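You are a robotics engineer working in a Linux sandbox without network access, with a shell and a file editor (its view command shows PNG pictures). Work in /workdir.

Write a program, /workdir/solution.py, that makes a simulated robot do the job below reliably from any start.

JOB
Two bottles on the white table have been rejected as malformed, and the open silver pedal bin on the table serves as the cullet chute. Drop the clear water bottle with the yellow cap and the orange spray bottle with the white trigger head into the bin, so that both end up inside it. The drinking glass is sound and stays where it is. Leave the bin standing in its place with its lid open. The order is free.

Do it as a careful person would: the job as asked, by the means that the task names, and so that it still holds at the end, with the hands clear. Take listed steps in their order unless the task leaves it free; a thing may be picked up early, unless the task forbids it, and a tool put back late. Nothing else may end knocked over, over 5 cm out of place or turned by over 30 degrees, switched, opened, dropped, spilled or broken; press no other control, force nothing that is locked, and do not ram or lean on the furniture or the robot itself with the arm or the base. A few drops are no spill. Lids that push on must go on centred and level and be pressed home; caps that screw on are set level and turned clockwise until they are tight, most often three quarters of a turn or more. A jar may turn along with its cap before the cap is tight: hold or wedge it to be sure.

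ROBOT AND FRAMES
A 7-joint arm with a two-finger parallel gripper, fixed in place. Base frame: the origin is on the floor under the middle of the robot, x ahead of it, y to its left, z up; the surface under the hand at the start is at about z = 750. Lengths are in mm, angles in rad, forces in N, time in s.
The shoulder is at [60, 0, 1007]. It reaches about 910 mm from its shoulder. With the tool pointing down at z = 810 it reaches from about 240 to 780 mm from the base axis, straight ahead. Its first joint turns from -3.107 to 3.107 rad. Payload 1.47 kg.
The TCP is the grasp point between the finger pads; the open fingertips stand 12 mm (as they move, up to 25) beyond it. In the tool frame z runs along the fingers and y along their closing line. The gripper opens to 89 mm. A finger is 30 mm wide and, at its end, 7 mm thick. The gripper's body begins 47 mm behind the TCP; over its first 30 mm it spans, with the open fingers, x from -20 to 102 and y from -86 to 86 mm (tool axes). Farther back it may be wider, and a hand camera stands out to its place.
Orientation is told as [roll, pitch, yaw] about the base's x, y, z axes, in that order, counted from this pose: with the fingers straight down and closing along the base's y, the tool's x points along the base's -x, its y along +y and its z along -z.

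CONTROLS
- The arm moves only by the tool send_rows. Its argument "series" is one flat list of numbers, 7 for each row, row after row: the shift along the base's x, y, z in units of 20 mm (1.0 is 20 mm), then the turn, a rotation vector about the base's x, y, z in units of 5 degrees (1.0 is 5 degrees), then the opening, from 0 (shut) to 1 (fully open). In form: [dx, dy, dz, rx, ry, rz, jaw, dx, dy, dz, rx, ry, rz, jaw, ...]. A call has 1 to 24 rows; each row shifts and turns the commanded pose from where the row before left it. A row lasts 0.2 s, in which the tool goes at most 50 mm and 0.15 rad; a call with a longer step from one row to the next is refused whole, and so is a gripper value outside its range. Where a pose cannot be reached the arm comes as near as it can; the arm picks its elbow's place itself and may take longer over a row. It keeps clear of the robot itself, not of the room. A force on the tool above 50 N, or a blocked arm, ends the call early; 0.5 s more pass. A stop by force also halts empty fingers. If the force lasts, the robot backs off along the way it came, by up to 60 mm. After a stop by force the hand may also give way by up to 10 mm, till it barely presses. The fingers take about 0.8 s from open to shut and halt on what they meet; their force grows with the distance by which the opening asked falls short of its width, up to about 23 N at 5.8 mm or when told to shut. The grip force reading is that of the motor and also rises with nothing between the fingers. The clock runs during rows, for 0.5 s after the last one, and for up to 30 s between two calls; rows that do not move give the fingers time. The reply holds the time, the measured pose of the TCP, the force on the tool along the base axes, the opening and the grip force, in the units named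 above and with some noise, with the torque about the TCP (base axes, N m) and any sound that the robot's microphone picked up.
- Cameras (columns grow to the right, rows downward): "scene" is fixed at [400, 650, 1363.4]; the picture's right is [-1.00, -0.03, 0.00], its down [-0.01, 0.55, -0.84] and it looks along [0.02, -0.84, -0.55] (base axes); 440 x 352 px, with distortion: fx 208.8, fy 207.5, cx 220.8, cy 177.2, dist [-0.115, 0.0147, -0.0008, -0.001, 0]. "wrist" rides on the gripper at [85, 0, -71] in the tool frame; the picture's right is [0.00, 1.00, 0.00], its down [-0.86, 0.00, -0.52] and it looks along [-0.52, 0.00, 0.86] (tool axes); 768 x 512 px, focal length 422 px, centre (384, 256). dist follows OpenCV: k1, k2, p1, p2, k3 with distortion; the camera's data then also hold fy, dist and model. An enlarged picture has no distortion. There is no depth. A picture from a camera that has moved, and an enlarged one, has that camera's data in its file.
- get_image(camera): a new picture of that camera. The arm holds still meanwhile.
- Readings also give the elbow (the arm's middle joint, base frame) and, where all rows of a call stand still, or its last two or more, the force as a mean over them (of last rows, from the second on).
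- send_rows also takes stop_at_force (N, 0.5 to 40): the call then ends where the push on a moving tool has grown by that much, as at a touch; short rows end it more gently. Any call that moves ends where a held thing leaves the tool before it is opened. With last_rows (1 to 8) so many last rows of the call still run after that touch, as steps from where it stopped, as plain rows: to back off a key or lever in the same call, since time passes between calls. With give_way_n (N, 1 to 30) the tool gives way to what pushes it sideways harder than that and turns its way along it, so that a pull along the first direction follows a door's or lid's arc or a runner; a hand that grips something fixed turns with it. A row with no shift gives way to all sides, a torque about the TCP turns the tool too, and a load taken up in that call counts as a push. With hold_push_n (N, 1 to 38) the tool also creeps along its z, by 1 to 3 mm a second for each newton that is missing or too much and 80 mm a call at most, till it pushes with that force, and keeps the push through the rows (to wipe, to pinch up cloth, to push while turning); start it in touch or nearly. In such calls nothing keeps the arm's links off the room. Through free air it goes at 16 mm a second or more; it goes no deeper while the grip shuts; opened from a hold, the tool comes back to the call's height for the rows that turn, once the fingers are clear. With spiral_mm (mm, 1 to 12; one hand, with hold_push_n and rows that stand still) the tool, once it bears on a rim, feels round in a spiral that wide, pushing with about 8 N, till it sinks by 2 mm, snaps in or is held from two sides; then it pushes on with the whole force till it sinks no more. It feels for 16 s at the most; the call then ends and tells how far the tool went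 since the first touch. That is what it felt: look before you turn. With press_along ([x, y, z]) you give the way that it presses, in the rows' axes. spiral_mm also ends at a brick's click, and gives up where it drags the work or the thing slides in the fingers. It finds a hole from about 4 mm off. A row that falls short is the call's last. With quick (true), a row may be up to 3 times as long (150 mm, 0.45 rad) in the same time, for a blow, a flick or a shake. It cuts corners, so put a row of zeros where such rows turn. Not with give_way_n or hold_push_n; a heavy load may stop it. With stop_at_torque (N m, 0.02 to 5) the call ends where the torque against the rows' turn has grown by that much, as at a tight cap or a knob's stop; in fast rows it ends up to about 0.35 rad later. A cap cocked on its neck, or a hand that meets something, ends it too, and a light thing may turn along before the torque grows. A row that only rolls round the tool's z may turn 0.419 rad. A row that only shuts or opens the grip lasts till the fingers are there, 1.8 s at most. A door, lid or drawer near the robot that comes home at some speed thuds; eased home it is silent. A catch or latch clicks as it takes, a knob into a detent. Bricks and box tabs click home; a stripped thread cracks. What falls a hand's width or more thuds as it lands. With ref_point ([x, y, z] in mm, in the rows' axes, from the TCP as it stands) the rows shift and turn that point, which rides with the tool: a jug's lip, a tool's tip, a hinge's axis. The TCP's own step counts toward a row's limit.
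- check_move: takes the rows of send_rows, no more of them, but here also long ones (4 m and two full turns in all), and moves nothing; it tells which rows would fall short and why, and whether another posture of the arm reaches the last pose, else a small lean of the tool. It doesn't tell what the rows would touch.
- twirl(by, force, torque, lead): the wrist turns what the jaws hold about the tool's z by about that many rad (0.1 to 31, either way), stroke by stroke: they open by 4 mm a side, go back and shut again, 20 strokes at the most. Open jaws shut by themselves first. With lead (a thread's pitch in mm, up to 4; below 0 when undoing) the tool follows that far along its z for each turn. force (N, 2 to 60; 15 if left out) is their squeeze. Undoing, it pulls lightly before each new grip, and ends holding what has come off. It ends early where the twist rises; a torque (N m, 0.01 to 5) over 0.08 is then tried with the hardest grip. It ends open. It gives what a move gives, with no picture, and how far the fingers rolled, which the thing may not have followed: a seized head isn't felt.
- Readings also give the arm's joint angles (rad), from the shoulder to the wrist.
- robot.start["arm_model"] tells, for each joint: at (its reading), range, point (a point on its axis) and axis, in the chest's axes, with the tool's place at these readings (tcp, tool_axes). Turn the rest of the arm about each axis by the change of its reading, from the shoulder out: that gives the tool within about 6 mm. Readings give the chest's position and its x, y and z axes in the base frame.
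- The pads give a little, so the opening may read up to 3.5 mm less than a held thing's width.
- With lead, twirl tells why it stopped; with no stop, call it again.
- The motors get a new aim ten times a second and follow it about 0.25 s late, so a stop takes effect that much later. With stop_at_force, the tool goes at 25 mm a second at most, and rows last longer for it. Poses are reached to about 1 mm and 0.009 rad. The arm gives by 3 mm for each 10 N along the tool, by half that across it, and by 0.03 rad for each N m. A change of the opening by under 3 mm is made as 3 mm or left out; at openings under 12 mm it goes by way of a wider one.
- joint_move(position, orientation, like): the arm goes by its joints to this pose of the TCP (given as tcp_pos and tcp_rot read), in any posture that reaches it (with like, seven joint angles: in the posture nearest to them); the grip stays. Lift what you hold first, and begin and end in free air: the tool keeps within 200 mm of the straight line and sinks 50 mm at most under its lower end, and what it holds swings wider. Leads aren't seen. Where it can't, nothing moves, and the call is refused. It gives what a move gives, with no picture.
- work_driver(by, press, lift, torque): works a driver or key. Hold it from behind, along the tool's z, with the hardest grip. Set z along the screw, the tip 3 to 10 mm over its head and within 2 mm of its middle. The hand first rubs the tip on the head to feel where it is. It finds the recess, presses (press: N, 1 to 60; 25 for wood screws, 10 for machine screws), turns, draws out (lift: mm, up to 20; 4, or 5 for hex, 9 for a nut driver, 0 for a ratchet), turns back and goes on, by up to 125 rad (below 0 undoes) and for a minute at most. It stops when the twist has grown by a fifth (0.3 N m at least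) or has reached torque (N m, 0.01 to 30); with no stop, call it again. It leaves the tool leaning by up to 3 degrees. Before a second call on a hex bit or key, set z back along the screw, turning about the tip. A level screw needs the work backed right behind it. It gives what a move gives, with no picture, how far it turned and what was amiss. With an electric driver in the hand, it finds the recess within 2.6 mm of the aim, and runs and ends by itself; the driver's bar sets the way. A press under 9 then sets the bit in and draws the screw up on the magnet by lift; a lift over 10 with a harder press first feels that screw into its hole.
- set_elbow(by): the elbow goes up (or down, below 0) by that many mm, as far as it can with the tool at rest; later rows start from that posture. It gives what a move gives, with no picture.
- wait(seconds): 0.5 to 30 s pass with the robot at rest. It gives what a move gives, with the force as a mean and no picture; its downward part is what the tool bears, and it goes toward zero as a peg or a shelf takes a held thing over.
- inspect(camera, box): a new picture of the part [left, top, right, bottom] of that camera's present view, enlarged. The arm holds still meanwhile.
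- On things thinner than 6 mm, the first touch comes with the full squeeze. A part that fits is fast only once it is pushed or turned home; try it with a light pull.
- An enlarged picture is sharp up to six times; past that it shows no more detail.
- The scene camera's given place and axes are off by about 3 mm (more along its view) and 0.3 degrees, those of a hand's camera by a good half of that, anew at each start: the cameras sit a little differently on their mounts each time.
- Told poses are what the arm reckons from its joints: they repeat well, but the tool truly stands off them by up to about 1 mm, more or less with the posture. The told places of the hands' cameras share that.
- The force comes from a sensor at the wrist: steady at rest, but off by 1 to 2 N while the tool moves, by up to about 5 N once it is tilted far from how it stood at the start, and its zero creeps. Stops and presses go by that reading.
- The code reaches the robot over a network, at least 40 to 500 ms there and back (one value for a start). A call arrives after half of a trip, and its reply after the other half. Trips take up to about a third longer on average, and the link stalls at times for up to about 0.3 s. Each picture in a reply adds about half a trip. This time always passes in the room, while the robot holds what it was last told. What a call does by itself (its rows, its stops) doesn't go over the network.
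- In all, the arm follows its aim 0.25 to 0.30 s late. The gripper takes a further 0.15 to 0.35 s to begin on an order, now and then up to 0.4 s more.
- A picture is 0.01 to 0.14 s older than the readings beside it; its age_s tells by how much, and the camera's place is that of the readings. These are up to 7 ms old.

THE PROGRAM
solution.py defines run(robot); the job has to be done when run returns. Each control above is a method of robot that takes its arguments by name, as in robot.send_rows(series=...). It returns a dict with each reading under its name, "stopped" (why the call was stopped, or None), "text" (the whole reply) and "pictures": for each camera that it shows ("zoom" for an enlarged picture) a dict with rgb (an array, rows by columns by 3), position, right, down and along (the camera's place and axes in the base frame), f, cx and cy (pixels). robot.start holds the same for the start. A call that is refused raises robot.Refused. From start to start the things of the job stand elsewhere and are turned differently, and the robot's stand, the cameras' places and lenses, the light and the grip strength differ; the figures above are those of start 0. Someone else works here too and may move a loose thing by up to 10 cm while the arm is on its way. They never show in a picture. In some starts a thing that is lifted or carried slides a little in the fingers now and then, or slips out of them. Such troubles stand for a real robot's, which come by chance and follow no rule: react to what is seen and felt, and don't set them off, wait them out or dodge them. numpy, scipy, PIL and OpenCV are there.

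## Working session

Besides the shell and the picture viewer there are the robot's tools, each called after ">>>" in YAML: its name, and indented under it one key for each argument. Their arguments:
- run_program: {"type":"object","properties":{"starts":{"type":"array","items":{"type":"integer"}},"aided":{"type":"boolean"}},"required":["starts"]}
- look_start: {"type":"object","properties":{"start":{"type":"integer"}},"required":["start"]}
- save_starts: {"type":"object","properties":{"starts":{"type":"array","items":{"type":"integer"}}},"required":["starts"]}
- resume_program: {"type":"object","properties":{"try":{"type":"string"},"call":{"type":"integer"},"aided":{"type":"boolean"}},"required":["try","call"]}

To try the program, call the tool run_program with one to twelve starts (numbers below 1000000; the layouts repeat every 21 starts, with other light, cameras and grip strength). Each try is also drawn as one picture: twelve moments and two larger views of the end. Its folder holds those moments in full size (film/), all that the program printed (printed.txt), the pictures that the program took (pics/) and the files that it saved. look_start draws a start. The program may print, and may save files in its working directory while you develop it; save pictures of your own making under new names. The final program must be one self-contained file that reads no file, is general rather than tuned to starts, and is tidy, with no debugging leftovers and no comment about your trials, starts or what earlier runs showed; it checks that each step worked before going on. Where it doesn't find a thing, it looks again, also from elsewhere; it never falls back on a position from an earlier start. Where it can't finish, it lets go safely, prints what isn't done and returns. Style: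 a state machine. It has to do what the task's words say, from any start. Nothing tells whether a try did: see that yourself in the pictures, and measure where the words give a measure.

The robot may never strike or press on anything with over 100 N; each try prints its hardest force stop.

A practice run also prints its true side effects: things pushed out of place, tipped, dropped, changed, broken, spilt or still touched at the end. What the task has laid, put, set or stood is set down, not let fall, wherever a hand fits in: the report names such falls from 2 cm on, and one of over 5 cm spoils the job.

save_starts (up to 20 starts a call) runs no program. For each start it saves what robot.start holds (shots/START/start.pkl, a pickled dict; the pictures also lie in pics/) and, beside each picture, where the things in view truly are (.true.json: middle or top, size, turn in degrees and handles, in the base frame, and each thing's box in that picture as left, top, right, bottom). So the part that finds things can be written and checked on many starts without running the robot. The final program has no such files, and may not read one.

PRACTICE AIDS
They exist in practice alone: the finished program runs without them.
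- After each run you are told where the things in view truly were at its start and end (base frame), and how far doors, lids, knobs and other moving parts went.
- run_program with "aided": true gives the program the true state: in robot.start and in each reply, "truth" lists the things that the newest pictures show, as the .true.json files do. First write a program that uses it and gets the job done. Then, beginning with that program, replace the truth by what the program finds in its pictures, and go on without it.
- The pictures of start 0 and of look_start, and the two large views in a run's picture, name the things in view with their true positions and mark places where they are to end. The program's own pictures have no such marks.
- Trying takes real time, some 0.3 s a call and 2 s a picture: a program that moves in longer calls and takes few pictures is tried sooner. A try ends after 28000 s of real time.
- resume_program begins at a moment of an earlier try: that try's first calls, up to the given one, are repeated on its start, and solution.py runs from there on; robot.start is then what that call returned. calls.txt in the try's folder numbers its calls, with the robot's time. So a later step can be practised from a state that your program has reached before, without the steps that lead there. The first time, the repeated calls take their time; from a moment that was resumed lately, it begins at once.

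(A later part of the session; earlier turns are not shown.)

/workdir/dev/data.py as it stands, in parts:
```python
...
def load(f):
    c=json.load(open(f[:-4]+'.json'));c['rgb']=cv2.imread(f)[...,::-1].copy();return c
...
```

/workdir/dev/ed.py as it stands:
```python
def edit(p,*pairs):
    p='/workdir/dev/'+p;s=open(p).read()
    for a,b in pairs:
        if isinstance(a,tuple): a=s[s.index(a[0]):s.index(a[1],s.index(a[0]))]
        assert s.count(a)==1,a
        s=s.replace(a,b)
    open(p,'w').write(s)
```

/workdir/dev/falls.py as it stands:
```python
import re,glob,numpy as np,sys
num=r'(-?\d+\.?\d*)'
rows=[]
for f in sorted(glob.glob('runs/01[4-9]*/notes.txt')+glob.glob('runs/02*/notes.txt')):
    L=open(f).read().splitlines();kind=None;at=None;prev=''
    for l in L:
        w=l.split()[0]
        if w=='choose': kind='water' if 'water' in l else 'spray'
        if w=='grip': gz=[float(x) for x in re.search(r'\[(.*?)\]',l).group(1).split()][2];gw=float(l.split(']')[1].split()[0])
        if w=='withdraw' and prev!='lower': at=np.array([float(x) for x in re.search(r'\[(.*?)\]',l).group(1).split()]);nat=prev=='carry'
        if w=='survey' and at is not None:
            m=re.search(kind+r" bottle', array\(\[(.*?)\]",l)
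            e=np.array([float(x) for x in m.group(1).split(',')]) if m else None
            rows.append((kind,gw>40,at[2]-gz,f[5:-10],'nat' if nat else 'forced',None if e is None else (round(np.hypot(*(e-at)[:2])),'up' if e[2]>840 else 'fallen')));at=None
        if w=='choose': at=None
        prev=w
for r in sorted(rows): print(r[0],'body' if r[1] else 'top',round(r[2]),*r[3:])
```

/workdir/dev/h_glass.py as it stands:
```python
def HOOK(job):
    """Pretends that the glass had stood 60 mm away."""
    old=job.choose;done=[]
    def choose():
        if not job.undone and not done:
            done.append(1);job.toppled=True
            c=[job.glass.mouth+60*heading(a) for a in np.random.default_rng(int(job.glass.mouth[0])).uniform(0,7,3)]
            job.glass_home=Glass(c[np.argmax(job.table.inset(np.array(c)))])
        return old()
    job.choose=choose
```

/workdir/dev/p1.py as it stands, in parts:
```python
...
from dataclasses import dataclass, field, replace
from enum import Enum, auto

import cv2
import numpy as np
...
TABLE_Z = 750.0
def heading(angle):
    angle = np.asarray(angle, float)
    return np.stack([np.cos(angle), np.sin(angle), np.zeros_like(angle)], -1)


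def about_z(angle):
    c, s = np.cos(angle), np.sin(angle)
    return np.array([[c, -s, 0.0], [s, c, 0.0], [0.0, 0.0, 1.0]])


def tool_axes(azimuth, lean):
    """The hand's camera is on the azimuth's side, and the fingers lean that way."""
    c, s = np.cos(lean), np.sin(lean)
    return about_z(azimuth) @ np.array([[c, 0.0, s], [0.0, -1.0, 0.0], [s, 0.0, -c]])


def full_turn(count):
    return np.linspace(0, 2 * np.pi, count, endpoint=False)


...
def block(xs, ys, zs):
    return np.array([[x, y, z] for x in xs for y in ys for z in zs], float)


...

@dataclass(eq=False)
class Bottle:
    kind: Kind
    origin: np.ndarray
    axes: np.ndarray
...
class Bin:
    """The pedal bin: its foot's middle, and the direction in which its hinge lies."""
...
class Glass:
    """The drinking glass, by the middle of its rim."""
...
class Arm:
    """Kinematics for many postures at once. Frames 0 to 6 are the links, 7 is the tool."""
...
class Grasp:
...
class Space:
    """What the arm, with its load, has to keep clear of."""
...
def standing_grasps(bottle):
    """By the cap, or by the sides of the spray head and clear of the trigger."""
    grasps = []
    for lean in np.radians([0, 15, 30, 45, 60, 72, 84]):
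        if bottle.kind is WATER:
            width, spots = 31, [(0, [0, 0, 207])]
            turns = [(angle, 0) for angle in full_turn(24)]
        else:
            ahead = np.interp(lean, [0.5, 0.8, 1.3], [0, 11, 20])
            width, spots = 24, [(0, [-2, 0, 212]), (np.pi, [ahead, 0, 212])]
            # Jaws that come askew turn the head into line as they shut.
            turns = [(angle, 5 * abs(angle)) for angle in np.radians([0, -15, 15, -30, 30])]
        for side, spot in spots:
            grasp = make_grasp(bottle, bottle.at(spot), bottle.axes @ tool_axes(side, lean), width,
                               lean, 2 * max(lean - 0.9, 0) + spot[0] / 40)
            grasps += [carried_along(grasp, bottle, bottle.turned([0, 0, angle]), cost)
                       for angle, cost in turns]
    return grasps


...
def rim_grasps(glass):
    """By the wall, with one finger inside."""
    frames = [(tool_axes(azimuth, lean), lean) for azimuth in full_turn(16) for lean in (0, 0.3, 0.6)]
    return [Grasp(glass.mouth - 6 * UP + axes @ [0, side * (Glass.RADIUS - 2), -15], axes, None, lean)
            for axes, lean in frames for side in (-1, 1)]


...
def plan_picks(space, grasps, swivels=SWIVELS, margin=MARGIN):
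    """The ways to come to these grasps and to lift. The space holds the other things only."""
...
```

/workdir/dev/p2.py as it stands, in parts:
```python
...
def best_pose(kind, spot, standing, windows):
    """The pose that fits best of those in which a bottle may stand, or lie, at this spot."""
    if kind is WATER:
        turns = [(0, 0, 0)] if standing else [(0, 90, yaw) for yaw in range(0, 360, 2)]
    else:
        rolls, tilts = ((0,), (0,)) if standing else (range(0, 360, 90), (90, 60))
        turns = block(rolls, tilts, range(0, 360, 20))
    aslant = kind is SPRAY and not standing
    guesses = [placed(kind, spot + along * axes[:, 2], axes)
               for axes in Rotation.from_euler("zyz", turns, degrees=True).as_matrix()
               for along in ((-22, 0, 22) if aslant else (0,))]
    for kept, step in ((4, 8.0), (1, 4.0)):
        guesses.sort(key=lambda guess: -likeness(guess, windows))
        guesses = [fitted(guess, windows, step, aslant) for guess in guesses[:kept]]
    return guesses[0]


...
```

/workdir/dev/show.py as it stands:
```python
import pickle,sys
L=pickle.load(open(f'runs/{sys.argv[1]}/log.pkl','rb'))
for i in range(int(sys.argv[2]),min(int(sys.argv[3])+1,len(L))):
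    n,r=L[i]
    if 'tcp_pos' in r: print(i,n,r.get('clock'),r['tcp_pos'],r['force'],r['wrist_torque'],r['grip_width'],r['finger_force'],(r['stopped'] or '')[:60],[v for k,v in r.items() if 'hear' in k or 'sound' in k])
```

>>> run_program:
  starts: [63,54,55,71,58,66]

```text
start 63: the program ran to its end; ended at 167 s after 96 calls; force stops 0; side effects: tumbler was pushed out of place; picture: runs/019_start63/film.png
truly, at the start (base frame, mm): water bottle middle [336.0, 370.0, 856.0], turned -82.0 degrees; pedal bin middle [457.0, -173.0, 922.0], turned -176.0 degrees; small spray bottle middle [469.0, 371.0, 862.0], turned 149.0 degrees; lid middle [336.0, 370.0, 960.0], turned -82.0 degrees
truly, at the end (base frame, mm): water bottle middle [481.0, -114.0, 880.0], turned -147.0 degrees; pedal bin middle [457.0, -173.0, 922.0], turned -176.0 degrees; small spray bottle middle [425.0, -207.0, 886.0], turned 156.0 degrees
truly, parts that move: pedal bin lid turns from 0 (shut) to 94 (open) degrees: 94 at the start, 94 to 94 on the way, 94 at the end; small spray bottle trigger turns from 0 (shut) to 20 (open) degrees: -0 at the start, -0 to -0 on the way, -0 at the end; pedal turns from 0 (shut) to 6 (open) degrees: -0 at the start, -0 to -0 on the way, -0 at the end; left notepad cover turns from 0 (shut) to 182 (open) degrees: -0 at the start, -0 to -0 on the way, -0 at the end; right notepad cover turns from 0 (shut) to 182 (open) degrees: -0 at the start, -0 to -0 on the way, -0 at the end
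Done: both bottles are in the bin.

start 54: the program ran to its end; ended at 245 s after 138 calls; force stops 0; side effects: tumbler was pushed out of place; picture: runs/019_start54/film.png
truly, at the start (base frame, mm): water bottle middle [476.0, 82.0, 856.0], turned 25.0 degrees; pedal bin middle [489.0, -215.0, 922.0], turned -79.0 degrees; small spray bottle middle [429.0, 452.0, 862.0], turned 164.0 degrees; lid middle [476.0, 82.0, 960.0], turned 25.0 degrees; pedal bin lid middle [634.0, -186.0, 1224.0], turned to 94.0 degrees (shut 0.0, open 94.0)
truly, at the end (base frame, mm): water bottle middle [491.0, -166.0, 860.0], turned -62.0 degrees; pedal bin middle [489.0, -216.0, 922.0], turned -79.0 degrees; small spray bottle middle [494.0, -223.0, 827.0], turned -77.0 degrees; pedal bin lid middle [634.0, -186.0, 1224.0], turned to 94.0 degrees (shut 0.0, open 94.0)
truly, parts that move: pedal bin lid turns from 0 (shut) to 94 (open) degrees: 94 at the start, 94 to 94 on the way, 94 at the end; pedal turns from 0 (shut) to 6 (open) degrees: -0 at the start, -0 to -0 on the way, -0 at the end; small spray bottle trigger turns from 0 (shut) to 20 (open) degrees: -0 at the start, -0 to -0 on the way, -0 at the end; left notepad cover turns from 0 (shut) to 182 (open) degrees: -0 at the start, -0 to -0 on the way, -0 at the end; right notepad cover turns from 0 (shut) to 182 (open) degrees: -0 at the start, -0 to -0 on the way, -0 at the end
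Setback with the spray bottle: it slipped out of the fingers.
Done: both bottles are in the bin.

start 55: the program ran to its end; ended at 175 s after 99 calls; force stops 0; side effects: tumbler was pushed out of place; picture: runs/019_start55/film.png
truly, at the start (base frame, mm): water bottle middle [557.0, 553.0, 856.0], turned 172.0 degrees; pedal bin middle [541.0, 28.0, 922.0], turned -40.0 degrees; small spray bottle middle [442.0, 539.0, 862.0], turned 135.0 degrees; pedal bin lid middle [637.0, 141.0, 1224.0], turned to 94.0 degrees (shut 0.0, open 94.0)
truly, at the end (base frame, mm): water bottle middle [523.0, 93.0, 880.0], turned 111.0 degrees; pedal bin middle [541.0, 28.0, 922.0], turned -40.0 degrees; small spray bottle middle [527.0, -32.0, 886.0], turned -16.0 degrees; pedal bin lid middle [637.0, 141.0, 1224.0], turned to 94.0 degrees (shut 0.0, open 94.0)
truly, parts that move: pedal bin lid turns from 0 (shut) to 94 (open) degrees: 94 at the start, 94 to 94 on the way, 94 at the end; small spray bottle trigger turns from 0 (shut) to 20 (open) degrees: -0 at the start, -0 to -0 on the way, -0 at the end; left notepad cover turns from 0 (shut) to 182 (open) degrees: -0 at the start, -0 to -0 on the way, -0 at the end; pedal turns from 0 (shut) to 6 (open) degrees: -0 at the start, -0 to -0 on the way, -0 at the end
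Done: both bottles are in the bin.

start 71: the program ran to its end; ended at 148 s after 92 calls; force stops 0; side effects: none; picture: runs/019_start71/film.png
truly, at the start (base frame, mm): water bottle middle [469.0, 324.0, 856.0], turned 41.0 degrees; pedal bin middle [476.0, -152.0, 922.0], turned -89.0 degrees; small spray bottle middle [536.0, 609.0, 862.0], turned 130.0 degrees; pedal bin lid middle [624.0, -149.0, 1224.0], turned to 94.0 degrees (shut 0.0, open 94.0); lid middle [469.0, 324.0, 960.0], turned 41.0 degrees
truly, at the end (base frame, mm): pedal bin middle [476.0, -152.0, 922.0], turned -89.0 degrees; small spray bottle middle [496.0, -212.0, 886.0], turned 20.0 degrees
truly, parts that move: pedal bin lid turns from 0 (shut) to 94 (open) degrees: 94 at the start, 94 to 94 on the way, 94 at the end; small spray bottle trigger turns from 0 (shut) to 20 (open) degrees: -0 at the start, -0 to -0 on the way, -0 at the end; pedal turns from 0 (shut) to 6 (open) degrees: -0 at the start, -0 to -0 on the way, -0 at the end; left notepad cover turns from 0 (shut) to 182 (open) degrees: -0 at the start, -0 to -0 on the way, -0 at the end; right notepad cover turns from 0 (shut) to 182 (open) degrees: -0 at the start, -0 to -0 on the way, -0 at the end
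Not done: the glass stands 62 mm from its place.
Done: both bottles are in the bin.

start 58: the program ran to its end; ended at 232 s after 115 calls; force stops 0; side effects: tumbler was pushed out of place; picture: runs/019_start58/film.png
truly, at the start (base frame, mm): water bottle middle [439.0, -7.0, 856.0], turned 86.0 degrees; pedal bin middle [420.0, -277.0, 922.0], turned 11.0 degrees; small spray bottle middle [365.0, 265.0, 862.0], turned 168.0 degrees; pedal bin lid middle [392.0, -132.0, 1224.0], turned to 94.0 degrees (shut 0.0, open 94.0); lid middle [439.0, -7.0, 960.0], turned 86.0 degrees
truly, at the end (base frame, mm): pedal bin middle [420.0, -277.0, 922.0], turned 11.0 degrees
truly, parts that move: pedal bin lid turns from 0 (shut) to 94 (open) degrees: 94 at the start, 94 to 94 on the way, 94 at the end; left notepad cover turns from 0 (shut) to 182 (open) degrees: -0 at the start, -0 to -0 on the way, -0 at the end; pedal turns from 0 (shut) to 6 (open) degrees: -0 at the start, -0 to -0 on the way, -0 at the end; small spray bottle trigger turns from 0 (shut) to 20 (open) degrees: -0 at the start, -0 to -0 on the way, -0 at the end
Done: both bottles are in the bin.

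start 66: the program ran to its end; ended at 192 s after 100 calls; force stops 0; side effects: tumbler was pushed out of place; picture: runs/019_start66/film.png
truly, at the start (base frame, mm): water bottle middle [532.0, -54.0, 856.0], turned 146.0 degrees; pedal bin middle [436.0, -420.0, 922.0], turned -9.0 degrees; small spray bottle middle [712.0, -43.0, 862.0], turned -63.0 degrees; pedal bin lid middle [458.0, -274.0, 1224.0], turned to 94.0 degrees (shut 0.0, open 94.0)
truly, at the end (base frame, mm): pedal bin middle [436.0, -420.0, 922.0], turned -9.0 degrees; pedal bin lid middle [458.0, -274.0, 1224.0], turned to 94.0 degrees (shut 0.0, open 94.0)
truly, parts that move: pedal bin lid turns from 0 (shut) to 94 (open) degrees: 94 at the start, 94 to 94 on the way, 94 at the end; small spray bottle trigger turns from 0 (shut) to 20 (open) degrees: -0 at the start, -0 to -0 on the way, -0 at the end; pedal turns from 0 (shut) to 6 (open) degrees: -0 at the start, -0 to -0 on the way, -0 at the end; left notepad cover turns from 0 (shut) to 182 (open) degrees: -0 at the start, -0 to -0 on the way, -0 at the end
Done: both bottles are in the bin.
```

```bash
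cd /workdir; for r in 63 54 55 71 58 66; do echo == $r; grep -E "^(check_glass|return_glass)" runs/019_start$r/notes.txt | sed 's/array//g' | cut -c1-150; done; python3 dev/show.py 019_start63 77 88;python3 dev/show.py 019_start55 79 90; python3 dev/falls.py | grep 019
```

```text
== 63
check_glass 76 134.7 cpu 0.4 [ 224.9  520.2 1114.7] 88.8 (([560., 550., 842.]), ([507.6, 515.8, 842. ])) {}
return_glass 86 154.5 cpu 0.2 [472.2 525.6 926.8] 35.6  {}
check_glass 94 162.7 cpu 0.5 [ 659.8  233.2 1111.9] 35.6 (([505. , 517.5, 842. ]), ([507.6, 515.8, 842. ])) {}
== 54
check_glass 119 213.2 cpu 1.1 [ 686.8   91.5 1130.4] 88.8 (([650. , 412.5, 842. ]), ([654.6, 352.9, 842. ])) {}
return_glass 128 232.2 cpu 0.3 [625.2 376.3 927.4] 36.0  {}
check_glass 136 240.3 cpu 0.5 [ 690.5   89.9 1131.9] 36.0 (([652.5, 355. , 842. ]), ([654.6, 352.9, 842. ])) {}
== 55
check_glass 77 137.0 cpu 1.0 [ 512.1  299.2 1117.8] 88.8 (([647.5, 605. , 842. ]), ([616.1, 555.5, 842. ])) {}
return_glass 88 159.8 cpu 0.2 [578.8 561.9 925. ] 36.4  {}
check_glass 97 170.5 cpu 0.5 [ 509.9  298.4 1116.9] 36.4 (([610. , 557.5, 842. ]), ([616.1, 555.5, 842. ])) {}
== 71
check_glass 75 128.7 cpu 0.4 [ 793.7  228.9 1112.1] 88.8 (([702.5, 550. , 842. ]), ([666.5, 502. , 842. ])) {}
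return_glass 75 128.7 cpu 0.2 [ 793.7  228.9 1112.1] 88.8  {}
check_glass 82 135.6 cpu 0.4 [ 557.3  536.5 1113.3] 88.8 (([702.5, 552.5, 842. ]), ([666.5, 502. , 842. ])) {}
return_glass 82 135.6 cpu 0.3 [ 557.3  536.5 1113.3] 88.8  {}
check_glass 90 144.1 cpu 0.4 [ 366.2  538.5 1111.8] 88.8 (([702.5, 552.5, 842. ]), ([666.5, 502. , 842. ])) {}
== 58
check_glass 92 193.3 cpu 1.0 [ 255.6  -32.1 1114.2] 88.9 (([545., 145., 842.]), ([602.5, 144.2, 842. ])) {}
return_glass 103 214.7 cpu 0.3 [588.1 178.4 927.2] 36.1  {}
check_glass 113 227.8 cpu 0.5 [ 399.9  445.9 1120.1] 36.1 (([597.5, 150. , 842. ]), ([602.5, 144.2, 842. ])) {}
== 66
check_glass 82 165.1 cpu 1.0 [ 760.6  158.4 1133.4] 88.8 (([857.5, -60. , 842. ]), ([804.4, -30.3, 842. ])) {}
return_glass 91 182.1 cpu 0.2 [796.    7.1 923.9] 36.0  {}
check_glass 98 187.8 cpu 0.4 [ 650.  -181.7 1134.5] 36.0 (([802.5, -25. , 842. ]), ([804.4, -30.3, 842. ])) {}
77 joint_move@return_glass 137.5 [367.6, 560.5, 1041.9] [-0.1, 0.1, -0.3] [0.0, -0.01, -0.01] 88.8 0.1  []
78 joint_move@return_glass 138.9 [514.7, 539.8, 922.4] [-0.2, 0.3, 0.0] [-0.05, -0.02, -0.01] 88.8 0.1  []
79 send_rows@return_glass 141.5 [515.7, 539.4, 921.0] [-0.2, 0.1, -0.1] [-0.01, -0.02, -0.01] 36.0 0.0  []
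80 send_rows@return_glass 145.2 [524.1, 560.1, 851.1] [-0.1, 0.1, -0.2] [-0.01, -0.01, -0.01] 36.0 0.1  []
81 send_rows@return_glass 146.6 [524.2, 560.0, 851.0] [0.4, 0.1, -0.1] [-0.05, -0.03, 0.02] 7.1 28.1  []
82 send_rows@return_glass 147.5 [523.6, 560.0, 858.6] [-0.1, 0.1, -2.7] [0.01, 0.08, -0.01] 7.1 28.0  []
83 send_rows@return_glass 150.6 [472.0, 526.8, 860.2] [-0.1, 0.2, -2.5] [0.0, 0.08, -0.01] 7.1 28.0  []
84 send_rows@return_glass 151.6 [472.3, 526.7, 852.9] [-0.4, -0.3, -1.0] [-0.05, -0.03, -0.03] 7.1 28.2  []
85 send_rows@return_glass 153.1 [471.9, 526.5, 851.6] [-0.1, 0.1, 0.0] [-0.02, -0.01, -0.02] 35.6 0.0  []
86 send_rows@return_glass 154.5 [472.2, 525.6, 926.8] [-0.1, 0.0, -0.4] [0.01, -0.03, -0.01] 35.6 0.0  []
87 joint_move@check_glass 155.8 [580.5, 403.4, 1116.1] [-0.5, -0.4, -0.2] [0.05, -0.06, -0.03] 35.6 0.2  []
79 joint_move@return_glass 142.0 [559.8, 512.4, 985.6] [0.2, -0.3, 0.4] [0.03, 0.04, 0.01] 88.8 0.0  []
80 joint_move@return_glass 143.7 [594.0, 571.8, 910.7] [0.1, -0.1, 0.9] [-0.04, 0.04, 0.0] 88.8 0.1  []
81 send_rows@return_glass 145.4 [594.1, 571.7, 910.7] [-0.1, -0.3, 0.7] [0.01, 0.01, -0.01] 35.6 0.1  []
82 send_rows@return_glass 149.2 [610.0, 611.4, 848.5] [0.4, -0.4, 0.5] [0.02, 0.07, 0.03] 35.6 0.1  []
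83 send_rows@return_glass 151.6 [610.1, 611.1, 848.3] [0.2, -1.3, 1.1] [-0.01, -0.03, -0.04] 9.2 28.0  []
84 send_rows@return_glass 152.5 [609.7, 611.7, 854.0] [0.3, -0.1, -2.3] [0.03, 0.13, 0.0] 8.8 27.4  []
85 send_rows@return_glass 155.6 [578.5, 562.6, 858.0] [0.4, -0.4, -2.2] [0.04, 0.14, 0.03] 8.8 27.9  []
86 send_rows@return_glass 156.7 [578.7, 562.9, 850.6] [-0.3, -0.1, -1.7] [0.03, 0.05, -0.02] 8.8 28.2  []
87 send_rows@return_glass 158.2 [578.8, 562.9, 850.7] [0.0, -0.1, 0.8] [-0.03, 0.03, -0.01] 36.4 0.1  []
88 send_rows@return_glass 159.8 [578.8, 561.9, 925.0] [-0.2, -0.5, 0.2] [0.04, -0.01, -0.01] 36.4 0.0  []
89 joint_move@check_glass 161.2 [558.5, 549.2, 1018.9] [0.1, -0.5, 0.2] [0.06, 0.03, 0.02] 36.4 0.0  []
90 joint_move@check_glass 162.5 [533.5, 520.2, 1111.1] [0.0, -0.3, 0.5] [0.02, 0.05, 0.01] 36.4 0.1  []
spray top 293 019_start54 nat (209, 'fallen')
```

View /workdir/runs/019_start54/film.png

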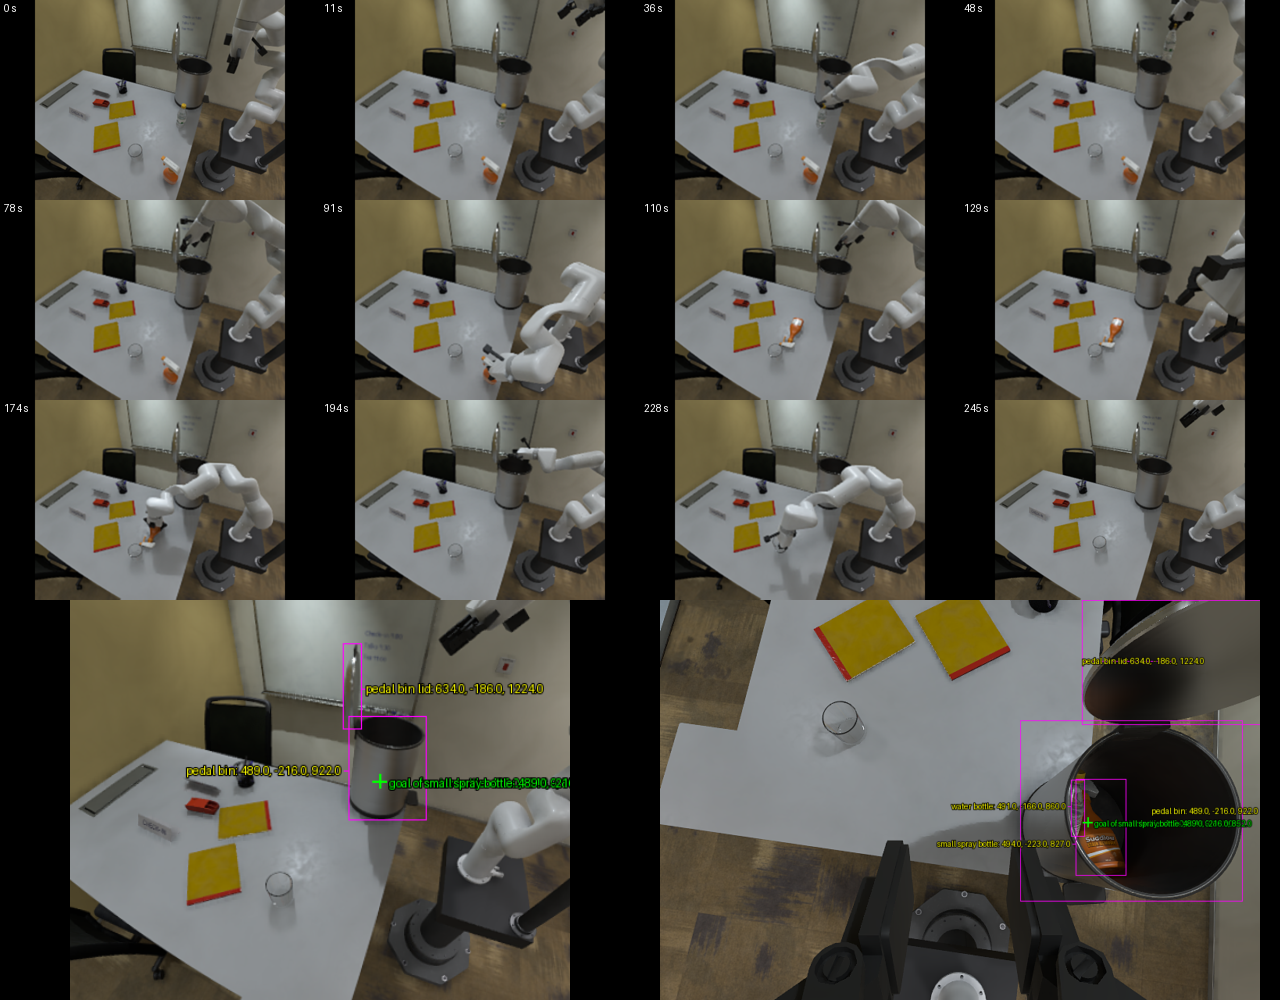

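```bash
cd /workdir/dev; python3 - <<'E'
from ed import edit
edit('p1.py',(('    frames = [(tool_axes(azimuth, lean), lean)','\n\n@dataclass(eq=False)\nclass Pick'),'''    grasps = []
    for azimuth, lean, side in product(full_turn(16), (0, 0.3, 0.6, 0.9), (-1, 1)):
        axes = tool_axes(azimuth, lean)
        pads = glass.mouth + about_z(azimuth) @ [8 * lean, side * (Glass.RADIUS - 2), -6]
        grasps.append(Grasp(pads - 15 * axes[:, 2], axes, None, 2 * lean))
    return grasps
'''),('from enum import Enum, auto\n','from enum import Enum, auto\nfrom itertools import product\n'))
edit('p2.py',('turns = block(rolls, tilts, range(0, 360, 20))','turns = list(product(rolls, tilts, range(0, 360, 20)))'))
E
cd ..; bash dev/mk.sh h_glass.py; python3 - <<'E'
import pickle
from solution import *
s=pickle.load(open('dev/scenes.pkl','rb'))[17];arm=Arm(s['start'])
for r in (820,846,870,885,900,920):
    g=Glass(np.r_[arm.shoulder[:2],842]+r*heading(.75));P=plan_picks(Space(arm,Bin(*s['bin']),opening=36,floor=TABLE_Z),rim_grasps(g))
    print(r,len(P),P and min(P,key=lambda p:p.cost).grasp.cost/2)
E
```

```text
820 35 0.6
846 21 0.9
870 11 0.9
885 5 0.9
900 0 []
920 0 []
```

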